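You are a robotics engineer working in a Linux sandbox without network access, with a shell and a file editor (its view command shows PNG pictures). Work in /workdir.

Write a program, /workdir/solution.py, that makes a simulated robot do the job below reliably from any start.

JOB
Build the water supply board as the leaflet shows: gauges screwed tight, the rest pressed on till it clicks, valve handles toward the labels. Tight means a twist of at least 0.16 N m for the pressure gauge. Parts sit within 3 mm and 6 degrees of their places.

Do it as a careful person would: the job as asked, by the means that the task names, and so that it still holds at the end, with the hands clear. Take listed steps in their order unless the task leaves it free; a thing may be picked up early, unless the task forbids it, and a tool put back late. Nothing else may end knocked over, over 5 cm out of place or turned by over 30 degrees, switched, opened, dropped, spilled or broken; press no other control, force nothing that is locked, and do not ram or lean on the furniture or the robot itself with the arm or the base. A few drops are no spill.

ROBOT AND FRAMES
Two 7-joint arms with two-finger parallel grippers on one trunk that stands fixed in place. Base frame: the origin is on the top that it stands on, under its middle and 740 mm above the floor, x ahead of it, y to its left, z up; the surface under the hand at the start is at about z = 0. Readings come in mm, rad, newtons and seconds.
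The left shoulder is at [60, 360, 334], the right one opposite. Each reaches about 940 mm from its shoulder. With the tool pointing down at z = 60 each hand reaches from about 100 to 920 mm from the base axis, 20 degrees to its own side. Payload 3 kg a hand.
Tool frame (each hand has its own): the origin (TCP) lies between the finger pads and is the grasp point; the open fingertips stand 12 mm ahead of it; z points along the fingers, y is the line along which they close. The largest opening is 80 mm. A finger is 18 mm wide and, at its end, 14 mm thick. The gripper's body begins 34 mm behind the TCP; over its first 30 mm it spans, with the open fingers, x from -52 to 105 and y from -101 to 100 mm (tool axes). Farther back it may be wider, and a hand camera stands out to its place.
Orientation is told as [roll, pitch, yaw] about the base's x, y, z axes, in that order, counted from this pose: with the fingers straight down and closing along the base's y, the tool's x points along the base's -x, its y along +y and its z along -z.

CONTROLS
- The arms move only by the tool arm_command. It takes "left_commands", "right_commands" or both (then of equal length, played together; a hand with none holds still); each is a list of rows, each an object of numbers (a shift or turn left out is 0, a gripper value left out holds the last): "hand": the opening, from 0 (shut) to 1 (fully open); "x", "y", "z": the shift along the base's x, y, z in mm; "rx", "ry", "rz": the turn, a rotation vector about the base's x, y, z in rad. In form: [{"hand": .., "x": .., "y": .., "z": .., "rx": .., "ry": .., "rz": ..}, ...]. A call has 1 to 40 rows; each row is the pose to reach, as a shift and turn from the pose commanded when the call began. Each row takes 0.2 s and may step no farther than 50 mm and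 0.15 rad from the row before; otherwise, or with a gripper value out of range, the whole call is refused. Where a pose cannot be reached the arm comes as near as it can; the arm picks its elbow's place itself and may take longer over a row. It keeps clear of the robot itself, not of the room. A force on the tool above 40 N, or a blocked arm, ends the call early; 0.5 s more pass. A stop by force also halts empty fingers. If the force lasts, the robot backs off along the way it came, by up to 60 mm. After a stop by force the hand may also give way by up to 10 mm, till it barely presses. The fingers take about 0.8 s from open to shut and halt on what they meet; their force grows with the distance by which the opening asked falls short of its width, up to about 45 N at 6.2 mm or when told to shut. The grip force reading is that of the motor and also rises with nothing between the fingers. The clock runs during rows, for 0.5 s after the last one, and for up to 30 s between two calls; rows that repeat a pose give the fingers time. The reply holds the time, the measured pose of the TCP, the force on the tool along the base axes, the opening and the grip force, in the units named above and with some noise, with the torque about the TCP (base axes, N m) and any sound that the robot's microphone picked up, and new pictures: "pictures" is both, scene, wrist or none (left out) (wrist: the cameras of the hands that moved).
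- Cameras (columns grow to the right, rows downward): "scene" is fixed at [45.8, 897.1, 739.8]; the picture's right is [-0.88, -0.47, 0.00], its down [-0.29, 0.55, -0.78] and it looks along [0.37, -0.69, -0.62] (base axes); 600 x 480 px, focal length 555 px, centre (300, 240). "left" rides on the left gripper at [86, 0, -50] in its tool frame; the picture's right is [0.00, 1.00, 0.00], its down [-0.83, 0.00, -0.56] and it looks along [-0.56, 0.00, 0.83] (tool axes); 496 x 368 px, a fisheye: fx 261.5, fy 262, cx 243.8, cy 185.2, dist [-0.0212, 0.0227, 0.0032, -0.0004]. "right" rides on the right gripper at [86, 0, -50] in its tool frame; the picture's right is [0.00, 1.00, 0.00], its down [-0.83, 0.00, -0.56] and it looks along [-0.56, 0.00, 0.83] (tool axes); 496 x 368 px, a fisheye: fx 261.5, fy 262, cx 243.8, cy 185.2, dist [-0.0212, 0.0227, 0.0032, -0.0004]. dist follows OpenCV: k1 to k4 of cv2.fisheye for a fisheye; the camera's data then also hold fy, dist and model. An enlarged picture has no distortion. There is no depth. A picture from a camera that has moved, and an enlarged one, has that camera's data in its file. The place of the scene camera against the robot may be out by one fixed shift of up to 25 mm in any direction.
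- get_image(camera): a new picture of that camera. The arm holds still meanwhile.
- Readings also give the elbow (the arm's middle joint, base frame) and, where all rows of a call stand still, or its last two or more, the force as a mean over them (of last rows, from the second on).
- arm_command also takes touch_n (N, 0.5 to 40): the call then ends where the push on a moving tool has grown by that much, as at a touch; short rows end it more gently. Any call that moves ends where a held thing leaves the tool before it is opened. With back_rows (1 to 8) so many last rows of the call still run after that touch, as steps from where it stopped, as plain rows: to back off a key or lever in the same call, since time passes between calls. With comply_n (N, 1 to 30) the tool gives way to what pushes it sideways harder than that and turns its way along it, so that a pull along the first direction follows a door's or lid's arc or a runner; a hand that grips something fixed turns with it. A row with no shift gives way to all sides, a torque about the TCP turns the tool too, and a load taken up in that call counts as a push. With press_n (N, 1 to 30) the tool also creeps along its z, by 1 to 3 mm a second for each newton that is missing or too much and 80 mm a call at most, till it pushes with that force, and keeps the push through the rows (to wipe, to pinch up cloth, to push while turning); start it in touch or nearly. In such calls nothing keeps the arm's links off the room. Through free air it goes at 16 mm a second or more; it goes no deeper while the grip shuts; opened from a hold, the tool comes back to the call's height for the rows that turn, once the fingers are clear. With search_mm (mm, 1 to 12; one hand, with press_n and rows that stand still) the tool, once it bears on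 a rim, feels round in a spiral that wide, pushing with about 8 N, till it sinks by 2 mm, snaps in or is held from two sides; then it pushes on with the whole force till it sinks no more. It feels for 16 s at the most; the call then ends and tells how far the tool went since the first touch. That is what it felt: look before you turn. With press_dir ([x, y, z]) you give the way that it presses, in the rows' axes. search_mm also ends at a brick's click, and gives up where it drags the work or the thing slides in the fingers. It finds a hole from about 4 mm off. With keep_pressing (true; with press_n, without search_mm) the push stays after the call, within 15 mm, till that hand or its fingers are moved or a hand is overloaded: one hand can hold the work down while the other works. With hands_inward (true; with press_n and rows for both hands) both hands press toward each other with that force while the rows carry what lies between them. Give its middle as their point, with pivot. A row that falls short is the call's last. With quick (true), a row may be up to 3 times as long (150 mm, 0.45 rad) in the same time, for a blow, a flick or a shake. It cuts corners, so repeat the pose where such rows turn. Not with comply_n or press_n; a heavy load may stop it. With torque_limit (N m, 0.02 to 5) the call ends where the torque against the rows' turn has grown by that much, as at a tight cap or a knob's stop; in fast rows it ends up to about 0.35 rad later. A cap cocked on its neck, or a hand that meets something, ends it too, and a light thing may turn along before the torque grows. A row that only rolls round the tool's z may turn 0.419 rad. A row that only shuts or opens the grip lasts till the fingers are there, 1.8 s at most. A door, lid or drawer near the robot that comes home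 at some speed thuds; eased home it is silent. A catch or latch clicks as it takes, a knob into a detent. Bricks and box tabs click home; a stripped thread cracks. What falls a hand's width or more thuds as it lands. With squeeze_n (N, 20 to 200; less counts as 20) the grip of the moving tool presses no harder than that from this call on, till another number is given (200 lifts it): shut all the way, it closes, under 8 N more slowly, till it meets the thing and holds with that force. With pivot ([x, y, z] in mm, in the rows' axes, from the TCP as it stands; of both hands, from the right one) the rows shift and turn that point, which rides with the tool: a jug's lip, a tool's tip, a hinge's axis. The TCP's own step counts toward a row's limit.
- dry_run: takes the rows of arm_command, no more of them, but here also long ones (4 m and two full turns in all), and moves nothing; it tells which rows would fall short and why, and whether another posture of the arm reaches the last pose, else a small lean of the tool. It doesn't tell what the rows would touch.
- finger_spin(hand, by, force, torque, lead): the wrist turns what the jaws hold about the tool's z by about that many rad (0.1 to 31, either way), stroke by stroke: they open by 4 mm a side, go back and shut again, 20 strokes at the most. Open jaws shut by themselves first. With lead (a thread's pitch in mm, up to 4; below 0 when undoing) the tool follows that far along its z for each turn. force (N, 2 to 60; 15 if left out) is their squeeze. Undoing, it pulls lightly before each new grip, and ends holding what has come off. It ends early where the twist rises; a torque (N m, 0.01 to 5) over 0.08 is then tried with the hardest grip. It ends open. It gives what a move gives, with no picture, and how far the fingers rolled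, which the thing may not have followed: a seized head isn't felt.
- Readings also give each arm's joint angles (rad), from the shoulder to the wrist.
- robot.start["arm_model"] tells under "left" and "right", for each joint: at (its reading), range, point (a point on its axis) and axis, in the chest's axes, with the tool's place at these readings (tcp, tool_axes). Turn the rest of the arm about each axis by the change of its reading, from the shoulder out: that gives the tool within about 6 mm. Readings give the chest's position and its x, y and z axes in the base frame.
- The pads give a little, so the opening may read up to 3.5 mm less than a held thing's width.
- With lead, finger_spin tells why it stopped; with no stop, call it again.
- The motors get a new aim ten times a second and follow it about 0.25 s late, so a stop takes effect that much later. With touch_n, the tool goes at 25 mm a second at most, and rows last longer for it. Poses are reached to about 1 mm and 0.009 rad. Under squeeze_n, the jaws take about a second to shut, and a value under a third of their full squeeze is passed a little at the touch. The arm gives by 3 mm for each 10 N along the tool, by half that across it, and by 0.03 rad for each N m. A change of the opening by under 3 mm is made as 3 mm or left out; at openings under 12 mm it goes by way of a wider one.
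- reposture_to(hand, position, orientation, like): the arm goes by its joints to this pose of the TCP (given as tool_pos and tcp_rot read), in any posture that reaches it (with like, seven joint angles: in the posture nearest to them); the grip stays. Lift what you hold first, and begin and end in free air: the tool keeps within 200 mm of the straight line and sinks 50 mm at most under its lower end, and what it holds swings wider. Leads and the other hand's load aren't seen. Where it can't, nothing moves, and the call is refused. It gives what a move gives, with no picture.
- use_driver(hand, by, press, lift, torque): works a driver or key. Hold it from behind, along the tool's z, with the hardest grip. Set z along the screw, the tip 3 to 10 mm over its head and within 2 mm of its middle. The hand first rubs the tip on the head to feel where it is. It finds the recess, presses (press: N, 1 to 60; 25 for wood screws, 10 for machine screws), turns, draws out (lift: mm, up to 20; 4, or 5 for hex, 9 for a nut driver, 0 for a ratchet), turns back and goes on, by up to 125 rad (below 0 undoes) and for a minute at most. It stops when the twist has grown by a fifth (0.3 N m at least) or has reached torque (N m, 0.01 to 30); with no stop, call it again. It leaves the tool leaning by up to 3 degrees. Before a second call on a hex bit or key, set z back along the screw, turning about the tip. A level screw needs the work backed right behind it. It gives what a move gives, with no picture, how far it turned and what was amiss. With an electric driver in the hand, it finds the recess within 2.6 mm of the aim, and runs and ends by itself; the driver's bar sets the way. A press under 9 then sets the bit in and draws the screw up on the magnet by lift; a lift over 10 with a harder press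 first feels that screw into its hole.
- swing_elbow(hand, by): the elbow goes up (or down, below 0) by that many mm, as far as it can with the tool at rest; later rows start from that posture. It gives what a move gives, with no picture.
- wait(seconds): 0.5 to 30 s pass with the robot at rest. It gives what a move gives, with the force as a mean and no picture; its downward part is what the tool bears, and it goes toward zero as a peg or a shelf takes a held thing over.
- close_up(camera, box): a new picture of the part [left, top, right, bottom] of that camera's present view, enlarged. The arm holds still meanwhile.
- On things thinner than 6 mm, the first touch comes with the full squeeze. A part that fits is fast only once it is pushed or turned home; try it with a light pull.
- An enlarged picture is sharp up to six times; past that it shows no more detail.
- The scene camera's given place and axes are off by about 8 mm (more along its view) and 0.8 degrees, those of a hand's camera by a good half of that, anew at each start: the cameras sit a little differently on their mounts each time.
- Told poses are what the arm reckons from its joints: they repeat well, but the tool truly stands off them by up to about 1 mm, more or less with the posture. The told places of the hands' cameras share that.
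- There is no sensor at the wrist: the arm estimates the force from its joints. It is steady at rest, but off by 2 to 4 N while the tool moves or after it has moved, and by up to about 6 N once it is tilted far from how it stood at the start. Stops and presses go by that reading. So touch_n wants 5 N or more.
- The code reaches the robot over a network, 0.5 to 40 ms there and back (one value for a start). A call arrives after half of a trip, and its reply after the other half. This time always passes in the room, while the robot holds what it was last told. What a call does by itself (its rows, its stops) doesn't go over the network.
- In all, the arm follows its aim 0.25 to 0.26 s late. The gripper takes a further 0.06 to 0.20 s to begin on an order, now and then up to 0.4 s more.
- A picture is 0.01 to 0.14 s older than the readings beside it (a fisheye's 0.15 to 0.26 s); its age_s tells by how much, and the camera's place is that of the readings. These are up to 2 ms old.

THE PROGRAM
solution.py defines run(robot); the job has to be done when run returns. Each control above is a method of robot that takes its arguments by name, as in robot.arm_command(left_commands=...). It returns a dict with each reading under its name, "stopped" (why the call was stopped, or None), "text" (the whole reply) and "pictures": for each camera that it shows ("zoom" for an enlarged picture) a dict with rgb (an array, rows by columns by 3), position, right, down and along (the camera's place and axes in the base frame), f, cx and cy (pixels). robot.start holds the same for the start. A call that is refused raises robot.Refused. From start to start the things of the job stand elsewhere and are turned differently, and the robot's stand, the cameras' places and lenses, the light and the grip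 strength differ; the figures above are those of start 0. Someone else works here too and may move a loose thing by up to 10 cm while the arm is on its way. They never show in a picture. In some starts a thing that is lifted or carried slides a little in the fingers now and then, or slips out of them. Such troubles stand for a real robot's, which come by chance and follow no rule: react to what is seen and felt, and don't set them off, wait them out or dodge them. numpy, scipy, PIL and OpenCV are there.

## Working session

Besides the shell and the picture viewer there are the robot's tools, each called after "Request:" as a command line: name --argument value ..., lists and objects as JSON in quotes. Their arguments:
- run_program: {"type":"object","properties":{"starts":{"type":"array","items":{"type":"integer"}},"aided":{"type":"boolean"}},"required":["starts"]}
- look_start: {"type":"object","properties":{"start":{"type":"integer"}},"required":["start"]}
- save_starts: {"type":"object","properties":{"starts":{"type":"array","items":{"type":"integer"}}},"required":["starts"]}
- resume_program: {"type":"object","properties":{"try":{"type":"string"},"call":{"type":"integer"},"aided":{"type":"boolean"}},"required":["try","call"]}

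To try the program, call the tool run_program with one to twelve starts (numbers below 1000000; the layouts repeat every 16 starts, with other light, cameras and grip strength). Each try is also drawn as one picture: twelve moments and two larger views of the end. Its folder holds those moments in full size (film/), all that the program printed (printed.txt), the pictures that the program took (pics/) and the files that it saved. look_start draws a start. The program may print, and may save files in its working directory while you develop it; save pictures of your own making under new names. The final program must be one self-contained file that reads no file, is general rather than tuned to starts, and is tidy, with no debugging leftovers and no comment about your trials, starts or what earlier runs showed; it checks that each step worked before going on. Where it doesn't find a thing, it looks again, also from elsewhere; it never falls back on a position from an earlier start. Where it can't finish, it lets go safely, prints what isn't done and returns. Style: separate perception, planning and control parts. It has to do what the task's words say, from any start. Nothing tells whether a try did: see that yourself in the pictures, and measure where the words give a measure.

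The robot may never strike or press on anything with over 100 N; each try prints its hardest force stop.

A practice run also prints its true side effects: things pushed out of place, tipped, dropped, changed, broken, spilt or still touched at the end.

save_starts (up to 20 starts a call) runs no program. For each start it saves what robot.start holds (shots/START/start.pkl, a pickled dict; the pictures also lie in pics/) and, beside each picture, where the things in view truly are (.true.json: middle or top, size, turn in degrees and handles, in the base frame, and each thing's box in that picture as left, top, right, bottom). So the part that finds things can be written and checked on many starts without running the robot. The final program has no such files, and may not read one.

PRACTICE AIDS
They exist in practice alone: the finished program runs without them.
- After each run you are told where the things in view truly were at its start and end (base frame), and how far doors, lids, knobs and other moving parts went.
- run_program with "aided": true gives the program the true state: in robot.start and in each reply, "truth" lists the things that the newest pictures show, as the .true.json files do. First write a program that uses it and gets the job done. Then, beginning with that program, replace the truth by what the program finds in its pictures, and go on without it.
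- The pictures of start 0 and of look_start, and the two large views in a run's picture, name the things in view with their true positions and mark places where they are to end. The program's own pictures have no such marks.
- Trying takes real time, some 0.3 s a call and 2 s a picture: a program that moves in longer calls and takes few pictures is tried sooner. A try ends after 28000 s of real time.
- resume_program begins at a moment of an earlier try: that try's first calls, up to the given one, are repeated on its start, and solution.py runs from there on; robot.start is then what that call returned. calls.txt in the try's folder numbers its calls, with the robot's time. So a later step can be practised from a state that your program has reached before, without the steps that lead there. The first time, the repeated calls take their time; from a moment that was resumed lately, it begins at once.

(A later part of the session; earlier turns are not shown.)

```bash
cd /workdir; cat src/25_kinematics.py; sed -n 1,330p src/40_planning.py
```

```text
# ======================================================================================================
# Kinematics
# ======================================================================================================

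def link(joint, angle):
    """The pose of a link in the one before it, for each angle."""
    angle = np.asarray(angle, float)
    c, s, zero = np.cos(angle), np.sin(angle), np.zeros(angle.shape)
    ct, st, offset = np.cos(LINK_TWIST[joint]), np.sin(LINK_TWIST[joint]), LINK_OFFSET[joint]
    entries = [c, -s, zero, zero + LINK_LENGTH[joint], s * ct, c * ct, zero - st, zero - st * offset,
               s * st, c * st, zero + ct, zero + ct * offset, zero, zero, zero, zero + 1]
    return np.stack(entries, -1).reshape(angle.shape + (4, 4))


def joint_signs(hand):
    return np.where(np.arange(7) % 2, (1, 1, 1, -1, 1, -1, 1), -SIDE[hand])


def arm_base(hand):
    return shift(60, 360 * SIDE[hand])


def link_poses(hand, joints):
    """The poses of the base, the seven links and the tool."""
    angles = joints * joint_signs(hand) + JOINT_ZERO
    poses = [arm_base(hand)]
    for joint in range(7):
        poses.append(poses[-1] @ link(joint, angles[..., joint]))
    return poses + [poses[-1] @ FLANGE_TO_TOOL]


def tool_pose(hand, joints):
    return link_poses(hand, joints)[-1]


def to_end(joints):
    return np.minimum(joints - JOINT_LOW, JOINT_HIGH - joints)


def postures(hand, T, count=48):
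    """Joint angles that bring the tool to a pose, in closed form for a spread of last-joint angles."""
    last = np.linspace(JOINT_LOW[6], JOINT_HIGH[6], count + 2)[1:-1] * -SIDE[hand]
    wrist = inverse(arm_base(hand)) @ T @ inverse(FLANGE_TO_TOOL) @ np.linalg.inv(link(6, last))
    shoulder = np.einsum('nji,nj->ni', wrist[:, :3, :3], LINK_OFFSET[0] * UP - wrist[:, :3, 3])
    upper, lower, crank = LINK_OFFSET[2], LINK_OFFSET[4], LINK_LENGTH[3]
    a, b = np.hypot(upper, crank), np.hypot(lower, crank)
    found = []
    with np.errstate(invalid='ignore'):
        elbow = (np.arccos((a * a + b * b - (shoulder ** 2).sum(1)) / (2 * a * b))
                 + np.arctan2(upper, crank) + np.arctan2(lower, crank) - 2 * np.pi)
        seen = carry(np.linalg.inv(link(3, np.nan_to_num(elbow)) @ link(4, 0.0)), -upper * UP)
        rise = np.arcsin(seen[:, 2] / np.hypot(shoulder[:, 0], shoulder[:, 1]))
    for sixth in np.array([rise, np.pi - rise]) - heading(shoulder.T):
        fifth = heading(seen.T) - heading(np.einsum('nij,nj->in', link(5, sixth)[:, :3, :3], shoulder))
        R = wrist[:, :3, :3] @ (link(3, elbow) @ link(4, fifth) @ link(5, sixth))[:, :3, :3].transpose(0, 2, 1)
        for k in (1, -1):
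            found.append(np.stack([np.arctan2(k * R[:, 1, 2], k * R[:, 0, 2]), k * np.arccos(R[:, 2, 2].clip(-1, 1)),
                                   np.arctan2(k * R[:, 2, 1], -k * R[:, 2, 0]), elbow, fifth, sixth, last], 1))
    joints = ((np.concatenate(found) - JOINT_ZERO) * joint_signs(hand) - JOINT_LOW) % (2 * np.pi) + JOINT_LOW
    return joints[(to_end(joints) > JOINT_SLACK).all(1)]


BALL_RADII = np.array([ball[3] for balls in LINK_BALLS.values() for ball in balls], float)
BALL_LINKS = np.array([index for index, balls in LINK_BALLS.items() for _ in balls])


def ball_centres(hand, joints):
    poses = link_poses(hand, joints)
    return np.concatenate([carry(poses[index], np.array(balls)[:, :3]) for index, balls in LINK_BALLS.items()], -2)


def arm_body(hand, joints):
    """The links of an arm, without the hand."""
    balls = zip(ball_centres(hand, joints)[BALL_LINKS < 8], BALL_RADII)
    return Body(lathe('grey', (-r, 0.45 * r), (-0.4 * r, r), (0.4 * r, r), (r, 0.45 * r), sides=8).moved(pose(centre))
                for centre, r in balls)


FINGERS_DOWN = turn(EY, np.pi)
CAMERA_MOUNT = pose((86, 0, -50), axes_from((-0.562, 0, 0.827), EY))
FEET = {hand: ARM_FOOT.moved(arm_base(hand)) for hand in HANDS}
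TRUNK = MAST + FEET['left'] + FEET['right']
# The robot won't take a hand close to the columns of its arms.
COLUMNS = Body(s for foot in FEET.values() for s in foot.solids if s.is_round).grown(27)
KEEP_OFF = TRUNK + COLUMNS


# ======================================================================================================
# Planning
# ======================================================================================================

class Bench:
    """What is known of the workplace."""

    def __init__(self, board):
        self.board = board
        self.pegboard = NOTHING
        self.loose = []
        self.fitted = {}

    def seat(self, place):
        return self.board @ shift(ROW_X[place.row], 0, CLIP_FLOOR) @ place.seat

    def missing(self, kind):
        """How many parts of a kind are still needed and not yet found."""
        needed = sum(place.kind is kind and place not in self.fitted for place in PLACES)
        return max(0, needed - sum(part.kind is kind for part in self.loose))

    def furniture(self):
        return (LEAFLET + NEXT_BENCH).moved(self.board)

    def things(self, but=()):
        """All that lies on the bench."""
        parts = [part for part in [*self.fitted.values(), *self.loose] if part not in but]
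        return sum((part.body for part in parts), (BOARD_BASE + BOARD_LABELS).moved(self.board) + self.pegboard)

    def obstacles(self, but=()):
        return self.things(but) + self.furniture() + BENCH_TOP.moved(self.board)

    def to_edge(self, points):
        """How far each point is inside the bench's edge."""
        flat = carry(inverse(self.board), points)[..., :2]
        return np.minimum(flat - BENCH_LOW, BENCH_HIGH - flat).min(-1)

    def hazard(self, points):
        """How likely a part that falls from each point is to tumble off the bench, from 0 to about 1."""
        return np.exp(-self.to_edge(points).clip(-30) / (points[..., 2].clip(30) ** 1.5 / 11))

    def finished(self):
        """The parts as they will stand on the finished board."""
        return sum((place.kind.body.moved(self.seat(place)) for place in PLACES), NOTHING)

    def grid(self, pitch, border):
        """Points spread over the bench top."""
        xs, ys = (np.linspace(low + border, high - border, int(round((high - low - 2 * border) / pitch)) + 1)
                  for low, high in zip(BENCH_LOW, BENCH_HIGH))
        return carry(self.board, np.array([(x, y, 0) for y in ys for x in xs]))


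JOINT_WEIGHT = np.array([1.2, 1.2, 0.8, 0.8, 0.5, 0.5, 0.3])
HOME = np.array([0.0, -0.45, 0.0, 2.2, 0.0, 1.35, 0.0])
PARKED = np.array([0.45, -0.3, -1.3, 1.9, 0.0, 1.44, 0.0])
ROOM_LOW, ROOM_HIGH = np.array([-330, -880, 0]), np.array([950, 880, 1150])
MARGIN = 12


def joint_distance(a, b):
    return np.linalg.norm((a - b) * JOINT_WEIGHT, axis=-1)


def binding(joints):
    """How near a posture is to those that the robot shuns: the forearm on its side, with the wrist straight or the
    elbow folded."""
    straight, folded = ramp(np.abs(joints[..., 5]), 0.7, 0.4), ramp(joints[..., 3], 2.7, 2.86)
    return ramp(np.abs(np.sin(joints[..., 4])), 0.65, 0.85) * np.maximum(straight, folded)


def locking(joints):
    """How near a posture is to the one in which the shoulder can't give way: upright, with the upper arm twisted."""
    return ramp(np.hypot(2 * joints[..., 1], np.cos(joints[..., 2])), 0.98, 0.6)


def strain(joints):
    """How awkward a posture is: joints near their ends, or the elbow and the forearm twisted."""
    twisted = 0.25 * joints[..., 2] ** 2 + 0.1 * joints[..., 4] ** 2
    return (0.15 / (to_end(joints) + 0.02)).sum(-1) + twisted + binding(joints)


@dataclass
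class Way:
    """Poses for the tool to go straight through, and the posture in which the arm starts on them."""
    poses: list
    posture: np.ndarray
    cost: float


class Space:
    """The room of one arm while the other rests. In transit all of the arm stays above the floor height."""

    def __init__(self, hand, bench, obstacles, other_joints=PARKED, floor=68):
        self.hand, self.bench, self.floor = hand, bench, floor
        solids = (obstacles + MAST + FEET[OTHER[hand]]).solids
        self.tall = Body(s for s in solids if s.corners[:, 2].max() > floor)
        self.low = Body(s for s in solids if floor / 2 < s.corners[:, 2].max() <= floor)
        self.other = ball_centres(OTHER[hand], other_joints)
        self.load, self.middle = np.zeros((0, 3)), None

    def beside(self, other_joints):
        space = copy.copy(self)
        space.other = ball_centres(OTHER[self.hand], other_joints)
        return space

    def carrying(self, kind, grasp):
        space = copy.copy(self)
        space.load, space.middle = (carry(inverse(grasp.local), points) for points in (kind.samples, kind.middle))
        return space

    def room(self, joints, in_transit=True):
        """For each posture, the least distance from the arm to anything; at work, the hand doesn't count."""
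        centres = np.concatenate([ball_centres(self.hand, joints), carry(tool_pose(self.hand, joints), self.load)], 1)
        radii, links = np.r_[BALL_RADII, [10] * len(self.load)], np.r_[BALL_LINKS, [8] * len(self.load)]
        chosen = links < (9 if in_transit else 8)
        centres, radii, links = centres[:, chosen], radii[chosen], links[chosen]
        gaps = np.minimum((centres - ROOM_LOW).min(-1), (ROOM_HIGH - centres).min(-1))
        floor = self.floor - MARGIN if in_transit else self.floor / 2 - MARGIN
        gaps[:, links > 2] = np.minimum(gaps, centres[..., 2] - floor)[:, links > 2]
        for mine, body in ((links > 0, self.tall), (links > 4, FEET[self.hand]),
                           (links == 8, COLUMNS) if in_transit else (links > 2, self.low)):
            gaps[:, mine] = np.minimum(gaps[:, mine], body.distance(centres[:, mine], 120))
        for mine, theirs, their_radii in ((links >= 7, centres[:, links <= 3], radii[links <= 3]),
                                          (links > 2, self.other[None], BALL_RADII)):
            apart = np.linalg.norm(centres[:, mine, None] - theirs[:, None], axis=-1) - their_radii
            gaps[:, mine] = np.minimum(gaps[:, mine], apart.min(-1))
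        return (gaps - radii).min(1)

    def load_at(self, joints):
        return carry(tool_pose(self.hand, joints), self.middle)

    def lowered(self, joints, ends, along, chance):
        """The postures, changed to hold the load low between the ends, and more or less toward the bench's middle."""
        start, goal = self.load_at(ends)
        targets = start + along * (goal - start)
        targets += chance.uniform(0, 0.6, along.shape) ** 2 * (self.bench.board[:3, 3] - targets)
        targets += chance.normal(0, 50, targets.shape)
        targets[:, 2] = self.floor + 25 + chance.exponential(60, len(targets))
        for _ in range(5):
            at = self.load_at(joints)
            slope = np.stack([self.load_at(joints + 0.01 * step) - at for step in np.eye(7)], -1) / 0.01
            joints = joints + np.einsum('nij,nj->ni', np.linalg.pinv(slope), targets - at).clip(-0.3, 0.3)
        return joints

    def step_costs(self, nodes):
        """The cost of the step between each two postures: its length, and what a slip on the way would risk."""
        costs = joint_distance(nodes[:, None], nodes) + 0.2
        if self.middle is not None:
            line = self.load_at(np.linspace(nodes[:, None], nodes, 7))
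            hazards = self.bench.hazard((line[1:] + line[:-1]) / 2)
            lengths = np.linalg.norm(np.diff(line, axis=0), axis=-1) + 10 * costs
            costs += (hazards * lengths).sum(0) / 15
        return costs

    def reach(self, poses, near, from_transit=True):
        """The best way for the tool to go straight through the poses, or None."""
        options = postures(self.hand, poses[0])
        if len(options):
            options = options[self.room(options, from_transit) > (MARGIN if from_transit else MARGIN / 2)]
        if not len(options):
            return None
        latest, cost = options, strain(options)
        for T in poses[1:]:
            further = postures(self.hand, T, 144)
            if not len(further):
                return None
            steps = joint_distance(latest[:, None], further)
            latest = further[steps.argmin(1)]
            blocked = (steps.min(1) > 0.8) | (self.room(latest, in_transit=False) < MARGIN / 2)
            cost = cost + strain(latest) / len(poses) + 100 * blocked
        cost = np.where(cost < 10, cost + 3 * locking(latest) + joint_distance(options, near), np.inf)
        return Way(poses, options[cost.argmin()], cost.min()) if cost.min() < np.inf else None

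    def route(self, start, goal, chance, direct=True):
        """Postures to pass through, the goal last, or None."""
        ends = np.array([start, goal])
        tight = self.room(ends) - 2

        def free(a, b):
            steps = np.linspace(a, b, int(joint_distance(a, b) / 0.03) + 3)
            margin = (tight + 40 * joint_distance(steps[:, None], ends)).min(1).clip(None, MARGIN)
            return (self.room(steps) > margin).all()

        if direct and self.middle is None and free(start, goal):
            return [goal]
        for scatter in (0.15, 0.3, 0.45, 0.6):
            along, homeward = chance.uniform(-0.3, 1.3, (250, 1)).clip(0, 1), chance.uniform(0, 1, (250, 1))
            vias = start + along * (goal - start)
            vias += homeward * (HOME - vias) * (0.5, 1, 1, 1, 1, 1, 0) + chance.normal(0, scatter, vias.shape)
            if self.middle is not None:
                low = np.arange(250) % 5 > 0
                vias[low] = self.lowered(vias[low], ends, along[low], chance)
            vias = vias.clip(JOINT_LOW + 0.15, JOINT_HIGH - 0.15)
            vias = vias[(self.room(vias) > 2 * MARGIN) & (binding(vias) < 0.7)]
            nodes = np.concatenate([ends, vias[:45 if self.middle is None else 80]])
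            costs = self.step_costs(nodes)
            costs[0, 1] *= direct
            way = shortest_way(nodes, costs, free)
            if way:
                return way
        return None


def shortest_way(nodes, costs, free):
    """The nodes that lead most cheaply from the first to the second, in steps that are free; or None."""
    checked = set()
    for _ in range(200):
        before = dijkstra(costs, indices=0, return_predecessors=True)[1]
        if before[1] < 0:
            break
        way = [1]
        while way[0]:
            way.insert(0, before[way[0]])
        for a, b in zip(way, way[1:]):
            if (a, b) not in checked and not free(nodes[a], nodes[b]):
                costs[a, b] = costs[b, a] = 0
                break
            checked.add((a, b))
        else:
            return list(nodes[way[1:]])
    return None


def plan_look(space, near, points, distance, blockers, earlier=(), azimuths=range(0, 360, 30), elevations=(56, 72)):
    """A posture from which the hand's camera sees the points, from another side than the earlier eyes did."""
    target, options = points.mean(0), []
    for azimuth, elevation in itertools.product(azimuths, elevations):
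        level = carry(turn(UP, azimuth * DEG), EX)
        outward = level * np.cos(elevation * DEG) + UP * np.sin(elevation * DEG)
        eye = target + distance * outward
        if eye[0] < 70:
            continue
        apart = min([angle_between(outward, other - target) for other in earlier], default=np.pi)
        fault = 12 * blockers.blocks(eye, points).mean() + 8 * ramp(apart, 55 * DEG, 10 * DEG)
        for roll in (0, 50, -50):
            camera = pose(eye, axes_from(-outward, np.cross(level, UP))) @ turn(UP, roll * DEG)
            options.append((fault + abs(roll) / 100, camera @ inverse(CAMERA_MOUNT)))
    best = (np.inf, None)
    for fault, T in sorted(options, key=lambda option: option[0]):
        way = space.reach([T], near) if fault + 1 < best[0] else None
        if way and fault + way.cost < best[0]:
            best = (fault + way.cost, way.posture)
    return best[1]


@dataclass(eq=False)
class Grasp:
    """The tool's pose in a part's frame, the point that the fingers shut on and the width that they find there.

    The fingers come down turned by the skew, and as a rule turn the part straight as they shut.
    """
    local: np.ndarray
    point: tuple
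    width: float
    upright: bool = False
    merit: float = 0.0
    spare: float = 12.0
    skew: float = 0.0

    @property
    def opening(self):
        return self.width + self.spare + 24 * abs(self.skew)

    def tool(self, part):
        T = part.pose @ self.local
        if not self.skew:
            return T
        pivot = carry(part.pose, self.point)
        return pose(pivot) @ turn(UP, self.skew) @ pose(-pivot) @ T


@lru_cache(maxsize=None)
def hand_skin(opening):
    """Points on the fingers, and on the rest of the hand."""
    solids = hand_body(opening).solids
    return Body(solids[:4]).skin(6), Body(solids[4:]).skin(14)


def clearance(poses, points, obstacles, reach):
    """For each pose, the least distance from the points to the obstacles; below zero it is only rough."""
    room = obstacles.distance(carry(poses, points[::11]), reach).min(1)
    room[room > 0] = obstacles.distance(carry(poses[room > 0], points), reach).min(1)
    return room


def hand_room(poses, opening, obstacles):
    """For each tool pose, the least distance to the obstacles from the fingers and from the rest of the hand."""
    rooms = [clearance(poses.reshape(-1, 4, 4), points, obstacles, 15) for points in hand_skin(round(opening))]
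    return np.reshape(rooms, (2, *poses.shape[:-2]))


def upright_grasps(kind):
    """The grasps from above by which a part can be fitted.

    Those are best that show the camera a valve's handle. On a header the hand may lean, to give the arm room.
    """
    point, width = kind.upright
    yaws, leans = (range(-165, 181, 15), [0]) if kind in FITTINGS else ((0, 180), (0, 20, -20))
    return [Grasp(pose(point) @ turn(EY, lean * DEG) @ turn(UP, (yaw + 180) * DEG) @ FINGERS_DOWN, point, width, True,
                  10.0 - abs(lean) / 7 - (0 if kind.is_round else abs(yaw) / 90)) for yaw in yaws for lean in leans]


@lru_cache(maxsize=64)
def side_grasps(kind, up):
    """All other grasps that come down steeply enough on a part, in whose frame the vertical is up.

    For a header those are far the best by which it can be set upright.
    """
    angles = np.arange(0, 360, 7.5) * DEG
    rays = np.stack([np.cos(angles), np.sin(angles), 0 * angles], 1)
    across = [(np.cross(UP, ray), ray * np.sin(lean) + UP * np.cos(lean))
              for ray in rays[::2] for lean in angles[:25:2]]
    along = [(UP, ray) for ray in rays]
    grasps = []
    for holds, ways in ((kind.grips, across), (kind.pinches, along)):
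        ways = [(closing, outward) for closing, outward in ways
                if outward @ up > np.cos(50 * DEG) and abs(closing @ up) < np.sin(33 * DEG)]
        for (point, width, merit), (closing, outward), flip, rise in itertools.product(
                holds, ways, (1, -1), (3.5, 7, 10)):
            local = pose(point + rise * outward, axes_from(-outward, flip * np.cross(outward, closing)))
            merit -= 0.035 * rise ** 2 + 3 * angle_between(outward, up) + 4 * abs(closing @ up)
            merit -= 15 * (kind not in FITTINGS and outward[2] < np.cos(50 * DEG))
            grasps.append(Grasp(local, point, width, merit=merit))
    return grasps


def cramped_grasps(part, obstacles):
    """Grasps for a lying part in a tight spot, found by varying those that leave the most room for their lean."""
```

```bash
cd /workdir; sed -n 330,620p src/40_planning.py
```

```text
    """Grasps for a lying part in a tight spot, found by varying those that leave the most room for their lean."""
    chance, up = np.random.default_rng(0), unit(part.pose[2, :3] * (1, 1, 0))
    low, high = np.array([(-55 * DEG, 55 * DEG), (-28 * DEG, 28 * DEG), (3, 10), (-5, 5)]).T
    holds = [(hold, UP) for hold in part.kind.grips] + [(hold, np.cross(up, UP)) for hold in part.kind.pinches]
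    for ((point, width, _), across), flip in itertools.product(holds, (1, -1)):
        level = pose(point, axes_from(-up, flip * across))
        trials = chance.uniform(low, high, (300, 4))
        for _ in range(6):
            grasps = [Grasp(level @ turn(EY, lean) @ shift(aside, 0, -rise), point, width, skew=skew,
                            merit=-4 * abs(skew) - 0.2 * rise) for lean, skew, rise, aside in trials]
            fingers, rest = hand_room(np.array([grasp.tool(part) for grasp in grasps]), width + 15, obstacles)
            merits = np.minimum(np.minimum(fingers + 2, rest), 6) + [0.3 * grasp.merit for grasp in grasps]
            order = np.argsort(-merits)
            best = order[np.sort(np.unique(np.round(trials[order, 0] / (3 * DEG)), return_index=True)[1])][:10]
            if merits[best[0]] < -12:
                break
            scatter = chance.normal(0, 0.07, (len(best), 15, 4)) * (high - low)
            trials = np.r_[trials[best], (trials[best, None] + scatter).reshape(-1, 4).clip(low, high)]
        yield from (grasps[k] for k in best)


def candidate_grasps(part, obstacles):
    """Batches of grasps for a resting part, the plainest first."""
    def sound(grasps):
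        """Skewed fingers at the very end of a part would only push it away."""
        return [grasp for grasp in grasps if grasp.local[2, 3] > 2]

    plain = [grasp for grasp in upright_grasps(part.kind) if grasp.tool(part)[2, 2] < -np.cos(62 * DEG)]
    plain += side_grasps(part.kind, tuple(part.pose[2, :3].round(2)))
    yield plain
    if part.kind in FITTINGS and abs(part.pose[2, 2]) < 0.6:
        yield [replace(grasp, skew=skew) for grasp in sound(plain) for skew in (-18 * DEG, 18 * DEG)]
        yield sound(cramped_grasps(part, obstacles))
        yield [replace(grasp, skew=skew) for grasp in sound(plain) for skew in (-35 * DEG, 35 * DEG)]


def above(T, height=45):
    """The pose from which the tool comes down to another: as straight above it as the pads allow."""
    closing = T[:3, 1]
    return pose(height * unit(UP - closing[2] * closing)) @ T


def free_grasps(part, obstacles, grasps, is_wanted):
    """Those of the grasps that are wanted and for which the hand has room, best first."""
    body, found = part.body, []
    for opening in {round(grasp.opening) for grasp in grasps}:
        group = [grasp for grasp in grasps if round(grasp.opening) == opening]
        poses = np.array([grasp.tool(part) for grasp in group])
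        rest = clearance(poses, hand_skin(0)[1], obstacles, 13)
        group, poses, rest = list(itertools.compress(group, rest > 2)), poses[rest > 2], rest[rest > 2]
        for spare in (12, 7) if group else ():
            points = hand_skin(round(replace(group[0], spare=spare).opening))[0]
            fingers = clearance(poses, points, obstacles, 4)
            merits = 1.2 * np.minimum(fingers, 3.3) + 0.4 * np.minimum(rest, 12) + 0.25 * spare
            found += [replace(group[k], merit=group[k].merit + merits[k], spare=spare)
                      for k in np.flatnonzero(fingers > 0.8)]
    for grasp in filter(is_wanted, sorted(found, key=lambda grasp: -grasp.merit)):
        T = grasp.tool(part)
        descent = np.array([above(T, height) for height in (8, 16, 24, 33, 45)])
        if ((hand_room(T, grasp.opening + 6 - grasp.spare, body) > (1, 3)).all()
                and hand_room(descent, grasp.opening, body).min() > grasp.spare / 6
                and hand_room(descent, grasp.opening, obstacles).min() > 0.8):
            yield grasp


def taking_grasps(grasps, held, margin=2.0):
    """Those of the grasps by which the other hand can take over a part so held, best first.

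    Fingers that close across the giver's are best: between them the two pairs of pads set the part straight.
    """
    if not grasps:
        return []
    poses = inverse(held.local) @ np.array([grasp.local for grasp in grasps])
    giver = hand_body(held.width) + Body(hand_body(held.width + 12).solids[:4])
    fingers, rest = np.min([hand_room(shift(z=-away) @ poses @ shift(z=-back), opening, giver)
                            for opening, back, away in ((grasps[0].width, 0, 0), (grasps[0].width, 0, -20),
                                                        (grasps[0].opening, 0, 0), (grasps[0].opening, 20, 0))], 0)
    merits = (np.minimum(fingers, 4) + 0.2 * np.minimum(rest, 15) - 5 * np.abs(poses[:, 1, 1])
              + [grasp.merit for grasp in grasps])
    return [grasps[k] for k in np.argsort(-merits, kind='stable') if fingers[k] > margin and rest[k] > 3 * margin]


ENTRIES = np.array([height * UP for height in (15, 40, 65)]
                   + [carry(turn(UP, bearing * DEG), offset) for offset in ((90, 0, 40), (90, 0, 65), (170, 0, 45))
                      for bearing in range(0, 360, 45)])


def plan_way_down(space, T, opening, obstacles, near=HOME):
    """A clear way down to a tool pose, or None. It starts low and well inside the bench's edge, where the arm can
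    swing with the space's load."""
    over = above(T)
    if not space.reach([over, T], near, from_transit=False):
        return None
    faults = space.bench.hazard(carry(over, space.middle) + ENTRIES) + np.linalg.norm(ENTRIES, axis=1) / 2000
    for offset in ENTRIES[np.argsort(faults)]:
        line = np.array([pose(share * offset) @ over for share in np.linspace(1, 0.15, 7)])
        room = np.r_[hand_room(line, opening, obstacles), [obstacles.distance(carry(line, space.load)).min(1)]]
        needed = 3 + np.linspace(1, 0, 7) * np.hypot(*offset[:2]) / 40
        way = (room > needed).all() and space.reach([line[0], over, T], near)
        if way:
            return way
    return None


def plan_seatings(bench, space, grasp, place, near=HOME):
    """Ways to bring a held part down on its place."""
    obstacles = bench.obstacles([bench.fitted.get(place)]) + KEEP_OFF
    space = space.carrying(place.kind, grasp)
    for yaw in range(0, 360, 30) if place.kind.is_round else (0,):
        T = bench.seat(place) @ turn(UP, yaw * DEG) @ grasp.local
        has_room = hand_room(T, grasp.opening, obstacles).min() > 1.5
        way = has_room and plan_way_down(space, T, grasp.opening, obstacles, near)
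        if way:
            yield way


def seating_grasps(bench, place):
    """For each hand, the upright grasps with which it reaches a place most at ease."""
    grasps, found = upright_grasps(place.kind), {}
    for hand in HANDS:
        space = Space(hand, bench, bench.obstacles())
        costs = np.array([min((way.cost for way in plan_seatings(bench, space, grasp, place)), default=np.inf)
                          for grasp in (grasps[:1] if place.kind.is_round else grasps)])
        found[hand] = list(itertools.compress(grasps, itertools.cycle(costs < costs.min() + 1.6)))
    return found


@dataclass
class Pick:
    hand: str
    part: Part
    grasp: Grasp
    way: Way

    def resembles(self, other):
        move, rotation = difference(self.way.poses[-1], other.way.poses[-1])
        return self.hand == other.hand and np.linalg.norm(move) < 12 and np.linalg.norm(rotation) < 20 * DEG


def plan_picks(bench, part, obstacles, finals=None):
    """Ways to pick up a part, best first.

    With finals, the grasps by which each hand can fit it, only those that are one of them or lead to one.
    """
    def attitude(hand, grasp):
        return hand, grasp.point, grasp.upright, *grasp.tool(part)[:3, :2].round(3).flat

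    def serves(hand, grasp):
        if attitude(hand, grasp) in out_of_reach:
            return False
        if finals is None:
            return True
        if grasp.upright:
            return any(np.allclose(grasp.local, final.local) for final in finals[hand])
        alike = (hand, *grasp.local[2].round(1), np.linalg.norm(grasp.local[:2, 3]).round(1))
        if alike not in passable:
            passable[alike] = part.kind in FITTINGS and bool(taking_grasps(finals[OTHER[hand]], grasp))
        return passable[alike]

    spaces = {hand: Space(hand, bench, obstacles) for hand in HANDS if from_arm(hand, part.centre) < 930}
    obstacles, passable, out_of_reach = obstacles + KEEP_OFF, {}, set()
    nearby = obstacles.near(part.centre, 330)
    for grasps in candidate_grasps(part, nearby):
        useful = free_grasps(part, nearby, grasps, lambda grasp: any(serves(hand, grasp) for hand in spaces))
        for grasp in itertools.islice(useful, 150):
            ways = {hand: plan_way_down(spaces[hand].carrying(part.kind, grasp), grasp.tool(part), grasp.opening,
                                        obstacles) for hand in spaces if serves(hand, grasp)}
            out_of_reach.update(attitude(hand, grasp) for hand, way in ways.items() if not way)
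            for hand in sorted(filter(ways.get, ways), key=lambda hand: ways[hand].cost):
                yield Pick(hand, part, grasp, ways[hand])


def from_arm(hand, points):
    return np.linalg.norm((points - arm_base(hand)[:3, 3])[..., :2], axis=-1)


def nearer_hand(point):
    return 'left' if point[1] > 0 else 'right'


@lru_cache(maxsize=256)
def gets_shut_in(bench, part):
    """Whether a loose fitting would be in the way of the finished board, or hard to reach beside it."""
    finished = bench.finished()
    gap = finished.distance(carry(part.pose, part.kind.samples), 200).min()
    if part.kind not in FITTINGS or gap > 150:
        return False
    obstacles = bench.obstacles(bench.loose) + (finished + bench.furniture()).grown(6)
    return gap < 10 or not any(plan_picks(bench, part, obstacles))


@dataclass
class Meeting:
    giving: Way
    taking: Way
    grasp: Grasp


STAND_OFF = shift(z=-70)
BACKWARD = np.linspace(np.eye(4), STAND_OFF, 4)


def plan_meetings(bench, giver, kind, held, finals, near):
    """Ways for the hands to meet over the bench, so that the other takes a part upright; best first."""
    taker, obstacles = OTHER[giver], bench.obstacles()
    spots = bench.grid(90, 130)
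    over_board = BOARD_BASE.moved(bench.board).distance(spots) < 40
    faults = np.abs(spots - (380, 0, 0)) @ (1 / 250, 1 / 300, 0) + 1.2 * over_board
    faults += 10 * ((bench.furniture() + TRUNK).distance(spots, 150) < 130)
    options, grasps = [], taking_grasps(finals, held) or taking_grasps(finals, held, 0.8)
    for (rank, grasp), k, yaw, tip, height in itertools.product(
            enumerate(grasps[:4]), np.argsort(faults)[:8], (0, 30, -30, 60, -60), (0, 25, -25), (120, 160, 240)):
        spot = spots[k] + height * UP
        fault = faults[k] + 0.6 * rank + abs(yaw) / 90 + abs(tip) / 60 + 10 * bench.hazard(spot)
        options.append((fault, grasp, pose(spot) @ turn(UP, yaw * DEG) @ turn(EX, tip * DEG)))
    options.sort(key=lambda option: option[0])
    spaces = {hand: Space(hand, bench, obstacles) for hand in HANDS}
    spaces[giver] = spaces[giver].carrying(kind, held)
    for batch in range(0, len(options), 60):
        found = []
        for fault, grasp, spot in options[batch:batch + 60]:
            a, b = held.local[:3, 2], grasp.local[:3, 2]
            between = pose(grasp.local[:3, 3], axes_from(a + b + 0.01 * held.local[:3, 0], a - b))
            T = spot @ pose(axes=axes_from(-UP, -SIDE[giver] * EY)) @ inverse(between)
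            giving = (all(hand_room(T @ each.local @ BACKWARD, each.opening, obstacles).min() > MARGIN
                          for each in (held, grasp))
                      and spaces[giver].reach([T @ held.local, T @ held.local @ STAND_OFF], near))
            taking = giving and spaces[taker].beside(giving.posture).reach(
                [T @ grasp.local @ STAND_OFF, T @ grasp.local], HOME)
            if taking:
                found.append((fault + giving.cost + taking.cost, Meeting(giving, taking, grasp)))
        yield from (meeting for _, meeting in sorted(found, key=lambda entry: entry[0])[:3])


def resting_poses(kind, grasp):
    """Poses over the origin in which to let go of a held part: standing or lying, whichever leaves the tool the
    more upright, and else leaning more and more toward how it hangs from the upright tool."""
    outward = -grasp.local[:3, 2]
    rests = kind.rests
    if kind.is_round:
        rests = [rest @ turn(UP, heading(rest[2]) - heading(outward)) for rest in rests
                 if not 0.2 < abs(rest[2, 2]) < 0.9]
    rest = max(rests, key=lambda rest: rest[2, :3] @ outward)
    lean = carry(rest, outward)
    for share in (0, 0.2, 0.4, 1):
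        attitude = turn(unit(np.cross(lean, UP)), share * angle_between(lean, UP)) @ rest
        T = attitude @ pose(-kind.middle)
        T = shift(z=-carry(T, kind.body.corners())[:, 2].min()) @ T
        if hand_room(T @ grasp.local, grasp.opening, BENCH_TOP)[1] > 4:
            yield T


def plan_put_downs(bench, space, kind, grasp, rest, start, finals):
    """Ways to lay a held part so on a free spot of the bench: those first from where it can go to its place."""
    spots, obstacles = bench.grid(45, 110), bench.obstacles() + KEEP_OFF
    around = bench.things() + bench.finished() + bench.furniture() + TRUNK
    room = around.distance(spots + 12 * UP, 110)
    cramped = ramp((bench.furniture() + MAST).distance(spots + 12 * UP, 200), 170, 0)
    space = space.carrying(kind, grasp)
    pickers = [hand for hand in HANDS if finals[hand if rest[2, 2] > 0.7 else OTHER[hand]]] or HANDS
    farthest = np.maximum(from_arm(space.hand, spots), np.min([from_arm(hand, spots) for hand in pickers], 0))
    awkward = ramp(COLUMNS.distance(spots, 300), 260, 60) + 4 * ramp(farthest, 730, 900)
    hazard = bench.hazard(spots + 100 * UP)
    faults = np.linalg.norm(spots - start, axis=1) / 20 + 80 * (cramped + awkward) + 300 * hazard
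    spare = []
    for gap, spot in itertools.product((15, 5), spots[np.argsort(faults - room)]):
        ways = []
        for yaw in range(0, 360, 30):
            T = pose(spot) @ turn(UP, yaw * DEG) @ rest
            tool, samples = T @ grasp.local, carry(T, kind.samples)
            if (around.distance(samples).min() > gap and bench.to_edge(samples).min() > 50
                    and hand_room(tool, grasp.opening, obstacles)[1] > 4):
                ways.append(plan_way_down(space, tool, grasp.opening, obstacles))
        for way in sorted(filter(None, ways), key=lambda way: way.cost)[:2]:
            laid = Part(kind, way.poses[-1] @ inverse(grasp.local))
            picks = plan_picks(bench, laid, bench.obstacles() + bench.finished(), finals)
            if len(spare) > 11 or (any(picks) and not gets_shut_in(bench, laid)):
                yield way
            else:
                spare.append(way)
    yield from spare
```

```bash
cd /workdir; cat src/35_perception.py
```

```text
# ======================================================================================================
# Perception: finding the board and the parts
# ======================================================================================================

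WOOD = np.array([0.19, 0.0, -0.26])
BARE_WOOD = np.stack(np.meshgrid(np.linspace(-30, -5, 12), np.linspace(-160, 160, 60), [BOARD_TOP]), -1)[:, :, 0]


def match(body, turns, plan, evidence, palette, heights=(0.0,)):
    """Tries a body in each orientation all over the plan.

    evidence holds, for each view, its eye and a picture on the plan that speaks for (above zero) or against
    each colour of the palette. heights are those tried for the body's lowest point.
    Returns (score, pose) for each orientation, best first; the score is an area.
    """
    corners = body.corners()
    middle = (corners.min(0) + corners.max(0)) / 2
    count = int(1.35 * np.linalg.norm(corners - middle, axis=1).max() / plan.step) + 2
    padded = [cv2.copyMakeBorder(e, *[count] * 4, cv2.BORDER_CONSTANT) for _, e in evidence]
    lookups, found = {}, []
    for orientation in turns:
        rest = round((carry(orientation, middle)[2] - carry(orientation, corners)[:, 2].min()) / 2) * 2
        centred = orientation @ pose(-middle)
        placed = body.moved(pose(plan.centre) @ centred)
        maps = [cv2.matchTemplate(picture, plan.draw(placed, eye, palette, count).astype(np.float32), cv2.TM_CCORR)
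                for (eye, _), picture in zip(evidence, padded)]
        best = (-np.inf, None)
        for height in heights:
            z = rest + height
            if z not in lookups:
                places = plan.points * (1, 1, 0) + z * UP
                lookups[z] = places, [(plan.cell(places, eye) + plan.count).astype(np.float32) for eye, _ in evidence]
            places, cells = lookups[z]
            total = sum(cv2.remap(m, c, None, cv2.INTER_LINEAR) for m, c in zip(maps, cells))
            _, score, _, (column, row) = cv2.minMaxLoc(total)
            score *= plan.step ** 2 / len(maps) * (1 - 0.001 * height)
            if score > best[0]:
                best = (score, pose(places[row, column]) @ centred)
        found.append(best)
    return sorted(found, key=lambda entry: -entry[0])


def find_board(view):
    """The rough pose of the board from its wood and its coloured labels, or None."""
    plan = Plan((330, 0, BOARD_TOP), 420, 4)
    seen, palette = plan.colours(view), ('wood', 'red', 'blue')
    evidence = np.stack([seen['wood'] - 0.5, 6 * seen['red'], 6 * seen['blue'] + seen['paper']], -1)
    evidence = (evidence * view.shows(plan.points)[..., None]).astype(np.float32)
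    turns = [turn(UP, yaw) for yaw in np.arange(-60, 61, 2) * DEG]
    score, T = match(BOARD_BASE + BOARD_LABELS, turns, plan, [(view.eye, evidence)], palette)[0]
    return shift(z=-T[2, 3]) @ T if score > 20000 else None


def calibrate(board, views):
    """Finds the board's pose and each camera's true pose and colour cast from views of the labels.

    The finger pads, which must be open in the views, tie each camera to its hand.

    Returns the pose and how well each view agrees with it.
    """
    cameras = list({id(view.calibration): view.calibration for view in views}.values())
    for camera in cameras:
        wood = [np.log(view.sample(carry(board, BARE_WOOD), 1.0) + 6.0).reshape(-1, 3)
                for view in views if view.calibration is camera]
        logs = np.concatenate(wood)
        camera.cast = np.median(logs - logs[:, 1:2], axis=0) - WOOD

    def placed(x):
        for camera, offset in zip(cameras, x[4:].reshape(-1, 6)):
            camera.offset = offset.copy()
        for view in views + bare:
            view.update()
        return board @ pose(x[:3]) @ turn(UP, x[3])

    def misfit(x):
        motion = placed(x) @ back
        return np.concatenate([e.misfit(motion) for e in labels] + [e.misfit(np.eye(4)) for e in pads])

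    bare = [view.uncovered() for view in views]
    spread = np.array([20, 20, 0.3, 0.1] + [5, 5, 10, 0.01, 0.01, 0.01] * len(cameras))
    x = np.r_[np.zeros(4), np.concatenate([camera.offset for camera in cameras])]
    for span in (16, 13, 9, 6, 4, 3, 2, 1.5, 1.5):
        back = inverse(placed(x))
        found = [find_edges(BOARD_LABELS.moved(placed(x)), BOARD_BASE.moved(placed(x)), view, span, 4)
                 for view in views]
        labels = [e for e in found if e]
        if not labels:
            return board, [0.0]
        pads = [find_edges(OPEN_PADS.moved(view.tool), NOTHING, view, min(span, 3), 1.5) for view in bare if span < 5]
        pads = [e for e in pads if e]
        x = solve(misfit, *edge_weights(labels + pads, span), x, spread)
    board = placed(x)
    return board, [agreement(e, board @ back) if e else 0.0 for e in found]


PART_COLOURS = ('brass', 'bore', 'copper', 'red', 'blue', 'black', 'white', 'wood')
DOUBT = 0.4


class Patch:
    """What some views show of a square of the bench, less what the known things account for."""

    def __init__(self, centre, half, step, views, known):
        self.plan, self.eyes = Plan(centre, half, step), [view.eye for view in views]
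        self.evidence = []
        for view in views:
            open_to_view = view.shows(self.plan.points)
            if open_to_view.any():
                open_to_view[open_to_view] = ~view.hides(self.plan.points[open_to_view])
            self.evidence.append({colour: (likeness - np.float32(DOUBT)) * open_to_view
                                  for colour, likeness in self.plan.colours(view).items() if colour in PART_COLOURS})
        self.discount(known)

    def merge(self):
        """Lays the views together, as if all were seen from straight above."""
        stacks = {colour: np.array([evidence[colour] for evidence in self.evidence]) for colour in PART_COLOURS}
        self.evidence = [{colour: (stack.sum(0) / (stack != 0).sum(0).clip(1, None)).astype(np.float32)
                          for colour, stack in stacks.items()}]
        self.eyes = [self.plan.centre + 1e5 * UP]
        return self

    def masks(self, body):
        for eye, evidence in zip(self.eyes, self.evidence):
            yield cv2.dilate(self.plan.draw(body, eye, ('any',)), np.ones((3, 3), np.uint8)) > 0, evidence

    def discount(self, body):
        near = body.near(self.plan.centre, 1.5 * self.plan.count * self.plan.step + 40)
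        for mask, evidence in self.masks(Body(s for s in near.solids if s.colour != 'wood')):
            for picture in evidence.values():
                picture[mask] = 0

    def forget(self, body, colours):
        for mask, evidence in self.masks(body):
            for colour in colours:
                evidence[colour][mask] = -DOUBT

    def amount(self, colour):
        """The largest area of a colour that any view shows."""
        return max((evidence[colour] > 0).sum() for evidence in self.evidence) * self.plan.step ** 2

    def search(self, kind, turns):
        """The best score and pose for a kind of part in each of these orientations, best first."""
        pictures = [(eye, np.stack([evidence[c] * weight for c, weight in kind.colours.items()], -1))
                    for eye, evidence in zip(self.eyes, self.evidence)]
        return match(kind.body, turns, self.plan, pictures, tuple(kind.colours), (0, 5, 10, 16))

    def confirms(self, part):
        """Whether a part's colours show where they should: all but white, which may lie in the shade, a little;
        and one plainly. That must be a light one, unless the outline leaves no doubt."""
        palette = tuple(part.kind.colours)
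        counts, sums = np.full(len(palette), 1e-3), np.zeros(len(palette))
        for eye, evidence in zip(self.eyes, self.evidence):
            pictures = np.stack([evidence[colour] for colour in palette], -1)
            masks = self.plan.draw(part.body, eye, palette) * (pictures != 0)
            counts += masks.sum((0, 1))
            sums += (masks * (pictures + DOUBT)).sum((0, 1))
        shares = {colour: total / count for colour, total, count in zip(palette, sums, counts)
                  if count * self.plan.step ** 2 > 100 * len(self.eyes)}
        plain = [colour for colour, share in shares.items() if share > 0.5]
        is_certain = part.certainty > (0.48 if part.kind in FITTINGS else 0.4)
        return (any(colour in ('brass', 'white') or is_certain for colour in plain)
                and all(share > 0.22 for colour, share in shares.items() if colour not in ('white', 'copper')))


def settle(part, known):
    """Sets a part down on the bench or the board under it; one that is round is turned to have its x on top."""
    corners = part.body.corners()
    gaps = corners[:, 2].copy()
    for solid in known.solids:
        if solid.colour == 'wood' and not solid.is_round:
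            over = (np.abs(carry(inverse(solid.frame), corners)) < solid.half - 3)[:, :2].all(1)
            gaps[over] = np.minimum(gaps, corners[:, 2] - solid.corners[:, 2].max())[over]
    if abs(gaps.min()) < 7:
        part.pose = shift(z=-gaps.min()) @ part.pose
    if part.kind.is_round:
        part.pose = part.pose @ turn(UP, heading(part.pose[2]))
    return part


def refine(part, views, known):
    """Finds how a part rests near where it is thought to be. Returns None if the views don't bear it out."""
    kind = part.kind
    patch = Patch(part.centre, 1.2 * kind.radius + 10, max(1.2, kind.radius / 60), views, known)
    near = known.near(part.centre, kind.radius + 30)
    ranked = patch.search(kind, [pose(axes=part.pose[:3, :3]) @ lean for lean in kind.leans] or kind.rests)
    if ranked[0][0] <= 0:
        return None
    fits = [fit_pose(kind.body, T, views, near, (6, 6, 3, 0.001, 0.001, 0.3))
            for score, T in ranked[:6] if score > 0.6 * ranked[0][0]]
    score, T = ranked[0]
    for _ in range(6):
        better = patch.search(kind, [pose(axes=T[:3, :3]) @ turn(axis, side * 6 / kind.radius)
                                     for axis in np.eye(3)[:2 if kind.is_round else 3] for side in (1, -1)])[0]
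        if better[0] < 1.01 * score:
            break
        score, T = better
    starts = [T, max(fits, key=lambda fit: fit[1])[0]]
    leaning = [fit_pose(kind.body, start, views, near, (6, 6, 4, 0.2, 0.2, 0.2)) for start in starts]
    doubt = 0.06 if kind in FITTINGS else 0.15
    part = Part(kind, *max(fits + [(T, agreed - doubt) for T, agreed in leaning], key=lambda fit: fit[1]))
    return settle(part, near) if part.certainty > kind.least_certainty and patch.confirms(part) else None


def clear_views(body, views, count=3):
    """The few views that together show a body best."""
    points = body.centres
    merits = np.array([(view.shows(points) & ~view.hides(points)) * unit(view.eye - points)[:, 2] ** 3
                       / view.grain(points.mean(0)) for view in views])
    sights = unit(np.array([view.eye for view in views]) - points.mean(0))
    need, chosen = np.ones(len(points)), []
    while len(chosen) < count and (merits @ need).max() > 0:
        best = np.argmax(merits @ need)
        need[merits[best] > 0] /= 3
        merits[sights @ sights[best] > np.cos(12 * DEG)] /= 10
        merits[best] = 0
        chosen.append(views[best])
    return chosen


def find_parts(patch, views, known, kinds):
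    """The parts of these kinds that a patch shows."""
    found = []
    for kind in kinds:
        last = np.inf
        for _ in range(6):
            if any(patch.amount(colour) < 50 for colour in kind.colours if colour in ROW_X):
                break
            score, T = patch.search(kind, kind.rests)[0]
            if score < kind.least_score or np.isclose(score, last):
                break
            rough, last = Part(kind, T), score
            best = clear_views(rough.body, views, 5 if kind in HEADERS.values() else 3)
            part = refine(rough, best, known) if best else None
            if part:
                known += part.body
                found.append(part)
            elif kind is not STOP:
                patch.forget(rough.body, set(kind.colours) - {'brass'})
                continue
            patch.discount((part or rough).body)
    return found


def find_pegboard(patch, views, known):
    """The pose of the pegboard, from its wood, or None."""
    seen = patch.evidence[0]
    evidence = (np.maximum(seen['wood'], seen['brass'] / 2) * (known.distance(patch.plan.points) > 3))[..., None]
    turns = [turn(UP, yaw) for yaw in np.arange(-90, 90, 4) * DEG]
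    score, T = match(PEGBOARD_PLATE, turns, patch.plan, [(patch.eyes[0], evidence)], ('wood',))[0]
    if score < 8000:
        return None
    return fit_pose(PEGBOARD_PLATE, shift(z=-T[2, 3]) @ T, clear_views(PEGBOARD.moved(T), views, 5), known,
                    (10, 10, 0.01, 1e-4, 1e-4, 0.1), (10, 6, 4, 3))[0]


def shows_spin(part, views, others):
    """Whether the views can tell how a part is turned about its axis: a valve must show them its handle."""
    if part.kind not in VALVES.values():
        return not part.kind.is_round
    colours = np.concatenate([outline_points(part.body, others, view, 1.5)[2] for view in views])
    return np.isin(colours, list(ROW_X)).sum() > 8


def find_spin(part, views, others):
    """The pose of a valve, turned about its axis to where the colour of its handle shows best."""
    colour, spins = part.kind.body.solids[-1].colour, np.arange(-180, 180, 2) * DEG
    scores, plan = -4 * np.abs(spins), Plan((0, 0, 0), 42, 0.6)
    for view in views:
        hub = carry(part.pose, (0, 0, 35))
        facing = pose(hub, axes_from(view.eye - hub, view.frame[:3, 0]))
        points, back = carry(facing, plan.points), inverse(facing)
        eye, scene = carry(back, view.eye), others.in_line(view.eye, hub, 60)
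        evidence = (view.colours(points, 0.6)[colour] - 0.2) * view.shows(points)
        evidence[(evidence < 0) & (view.cover + scene).blocks(view.eye, points)] = 0
        evidence[cv2.dilate(plan.draw(scene.moved(back), eye, (colour,)), np.ones((7, 7), np.uint8)) > 0] = 0
        for k, spin in enumerate(spins):
            drawn = plan.draw(part.kind.body.moved(back @ part.pose @ turn(UP, spin)), eye, (colour,))[..., 0]
            scores[k] += (drawn * evidence).sum() * plan.step ** 2
    return part.pose @ turn(UP, spins[scores.argmax()])


def likely_holds(part, tool):
    """Batches of poses that a part may have in the fingers: as thought; or square to the pads and swung."""
    yield [part.pose]
    axis, closing, tcp = part.pose[:3, 2], tool[:3, 1], pose(tool[:3, 3])
    along = (axis @ closing) * closing
    square = unit(along if abs(axis @ closing) > 0.8 else axis - along)
    T = tcp @ turn(unit(np.cross(axis, square)), angle_between(axis, square)) @ inverse(tcp) @ part.pose
    yield [tcp @ turn(closing, swing * DEG) @ inverse(tcp) @ T for swing in (0, 20, -20, 40, -40)]


SURE_HOLD = 0.42


def fit_held(part, tool, views, others):
    """The pose of a held part, which lies centred between the pads, and how well the views agree."""
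    def fit(start, swing=0.2, spans=(12, 8, 5, 3, 2, 1.2)):
        axes = np.roll(axes_from(tool[:3, 1], start[:3, 2] + 0.01 * tool[:3, 2]), -1, axis=1)
        spin = 0.2 if shows_spin(Part(part.kind, start), views, others) else 0.001
        return fit_pose(part.kind.body, start, views, others, (4, 1.5, 5, 0.002, swing, spin), spans, axes)

    best = fit(part.pose, 0.002, (7, 5, 3, 2, 1.2))
    for starts in likely_holds(part, tool):
        other = max(map(fit, starts), key=lambda found: found[1])
        best = other if other[1] > best[1] + 0.05 else best
        if best[1] > SURE_HOLD:
            break
    if part.kind in VALVES.values():
        other = fit(find_spin(Part(part.kind, best[0]), views, others), spans=(3, 2, 1.2))
        best = other if other[1] > best[1] + 0.08 else best
    return best


def find_seat(bench, place, view, held=NOTHING):
    """The pose of a place as one view shows it: by the header that it is on, or else by the board's labels."""
    header = bench.fitted.get(HEADER_PLACES[place.row]) if place.kind in FITTINGS else None
    if header:
        marks, others = header.body.near(bench.seat(place)[:3, 3], 15), bench.things([header])
    else:
        marks = BOARD_LABELS.moved(bench.board)
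        others = sum((part.body for part in bench.fitted.values()), BOARD_BASE.moved(bench.board))
    error, score = fit_pose(marks, np.eye(4), [view], others + held, (1.5, 1.5, 0.01, 1e-4, 1e-4, 0.003), (3, 2, 1.2))
    return (error if score > 0.25 else np.eye(4)) @ bench.seat(place)


def find_seated(kind, seat, view, others):
    """The pose of a part on its seat, where it may stand high or turned; None if the view doesn't show it."""
    def fit(start, spin, spans):
        return fit_pose(kind.body, start, [view], others, (0.4, 0.4, 5, 1e-4, 1e-4, spin), spans)

    low, high = (fit(shift(z=height) @ seat, 1e-4 if kind in FITTINGS else 0.2, (8, 5, 3, 2, 1.2))
                 for height in (0, 10))
    T, score = high if high[1] > low[1] + 0.02 else low
    if kind in VALVES.values():
        T, score = fit(find_spin(Part(kind, T), [view], others), 0.2, (3, 2, 2, 1.2))
    return T if score > 0.24 else None


class Tile:
    """A square of the bench and the enlarged pictures taken of it."""

    def __init__(self, centre, half, furniture):
        self.centre, self.half, self.views = centre, half, []
        points = Plan(centre, half - 10, (half - 10) / 2.999).points.reshape(-1, 3)
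        self.points = points[furniture.distance(points) > 12]
        self.times_seen = np.zeros(len(self.points))

    def holds(self, point, border=0):
        return np.abs(point - self.centre)[:2].max() < self.half + border

    def unseen(self):
        return self.points[self.times_seen < 2]

    def is_seen(self):
        return len(self.unseen()) <= 2

    def gains_by(self, view):
        """Whether an enlargement of this view would add much."""
        sight, points = view.eye - self.centre, self.unseen()
        if self.is_seen() or unit(sight)[2] < np.sin(52 * DEG) or not view.shows(self.centre, 70):
            return False
        return (all(angle_between(sight, other.eye - self.centre) > 22 * DEG for other in self.views)
                and np.mean(view.shows(points) & ~view.hides(points)) > 0.8)

    def add(self, view):
        self.views.append(view)
        self.times_seen += view.shows(self.points) & ~view.hides(self.points)

    def parts(self, views, known, kinds):
        """The parts of these kinds that lie in the square. The views, which may be others', serve to pose them."""
        patch = Patch(self.centre, self.half + 45, 2.5, self.views[:4], known)
        return [part for part in find_parts(patch, views, known, kinds)
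                if self.holds(part.centre, 10) and TRUNK.distance(part.centre) > 0]
```

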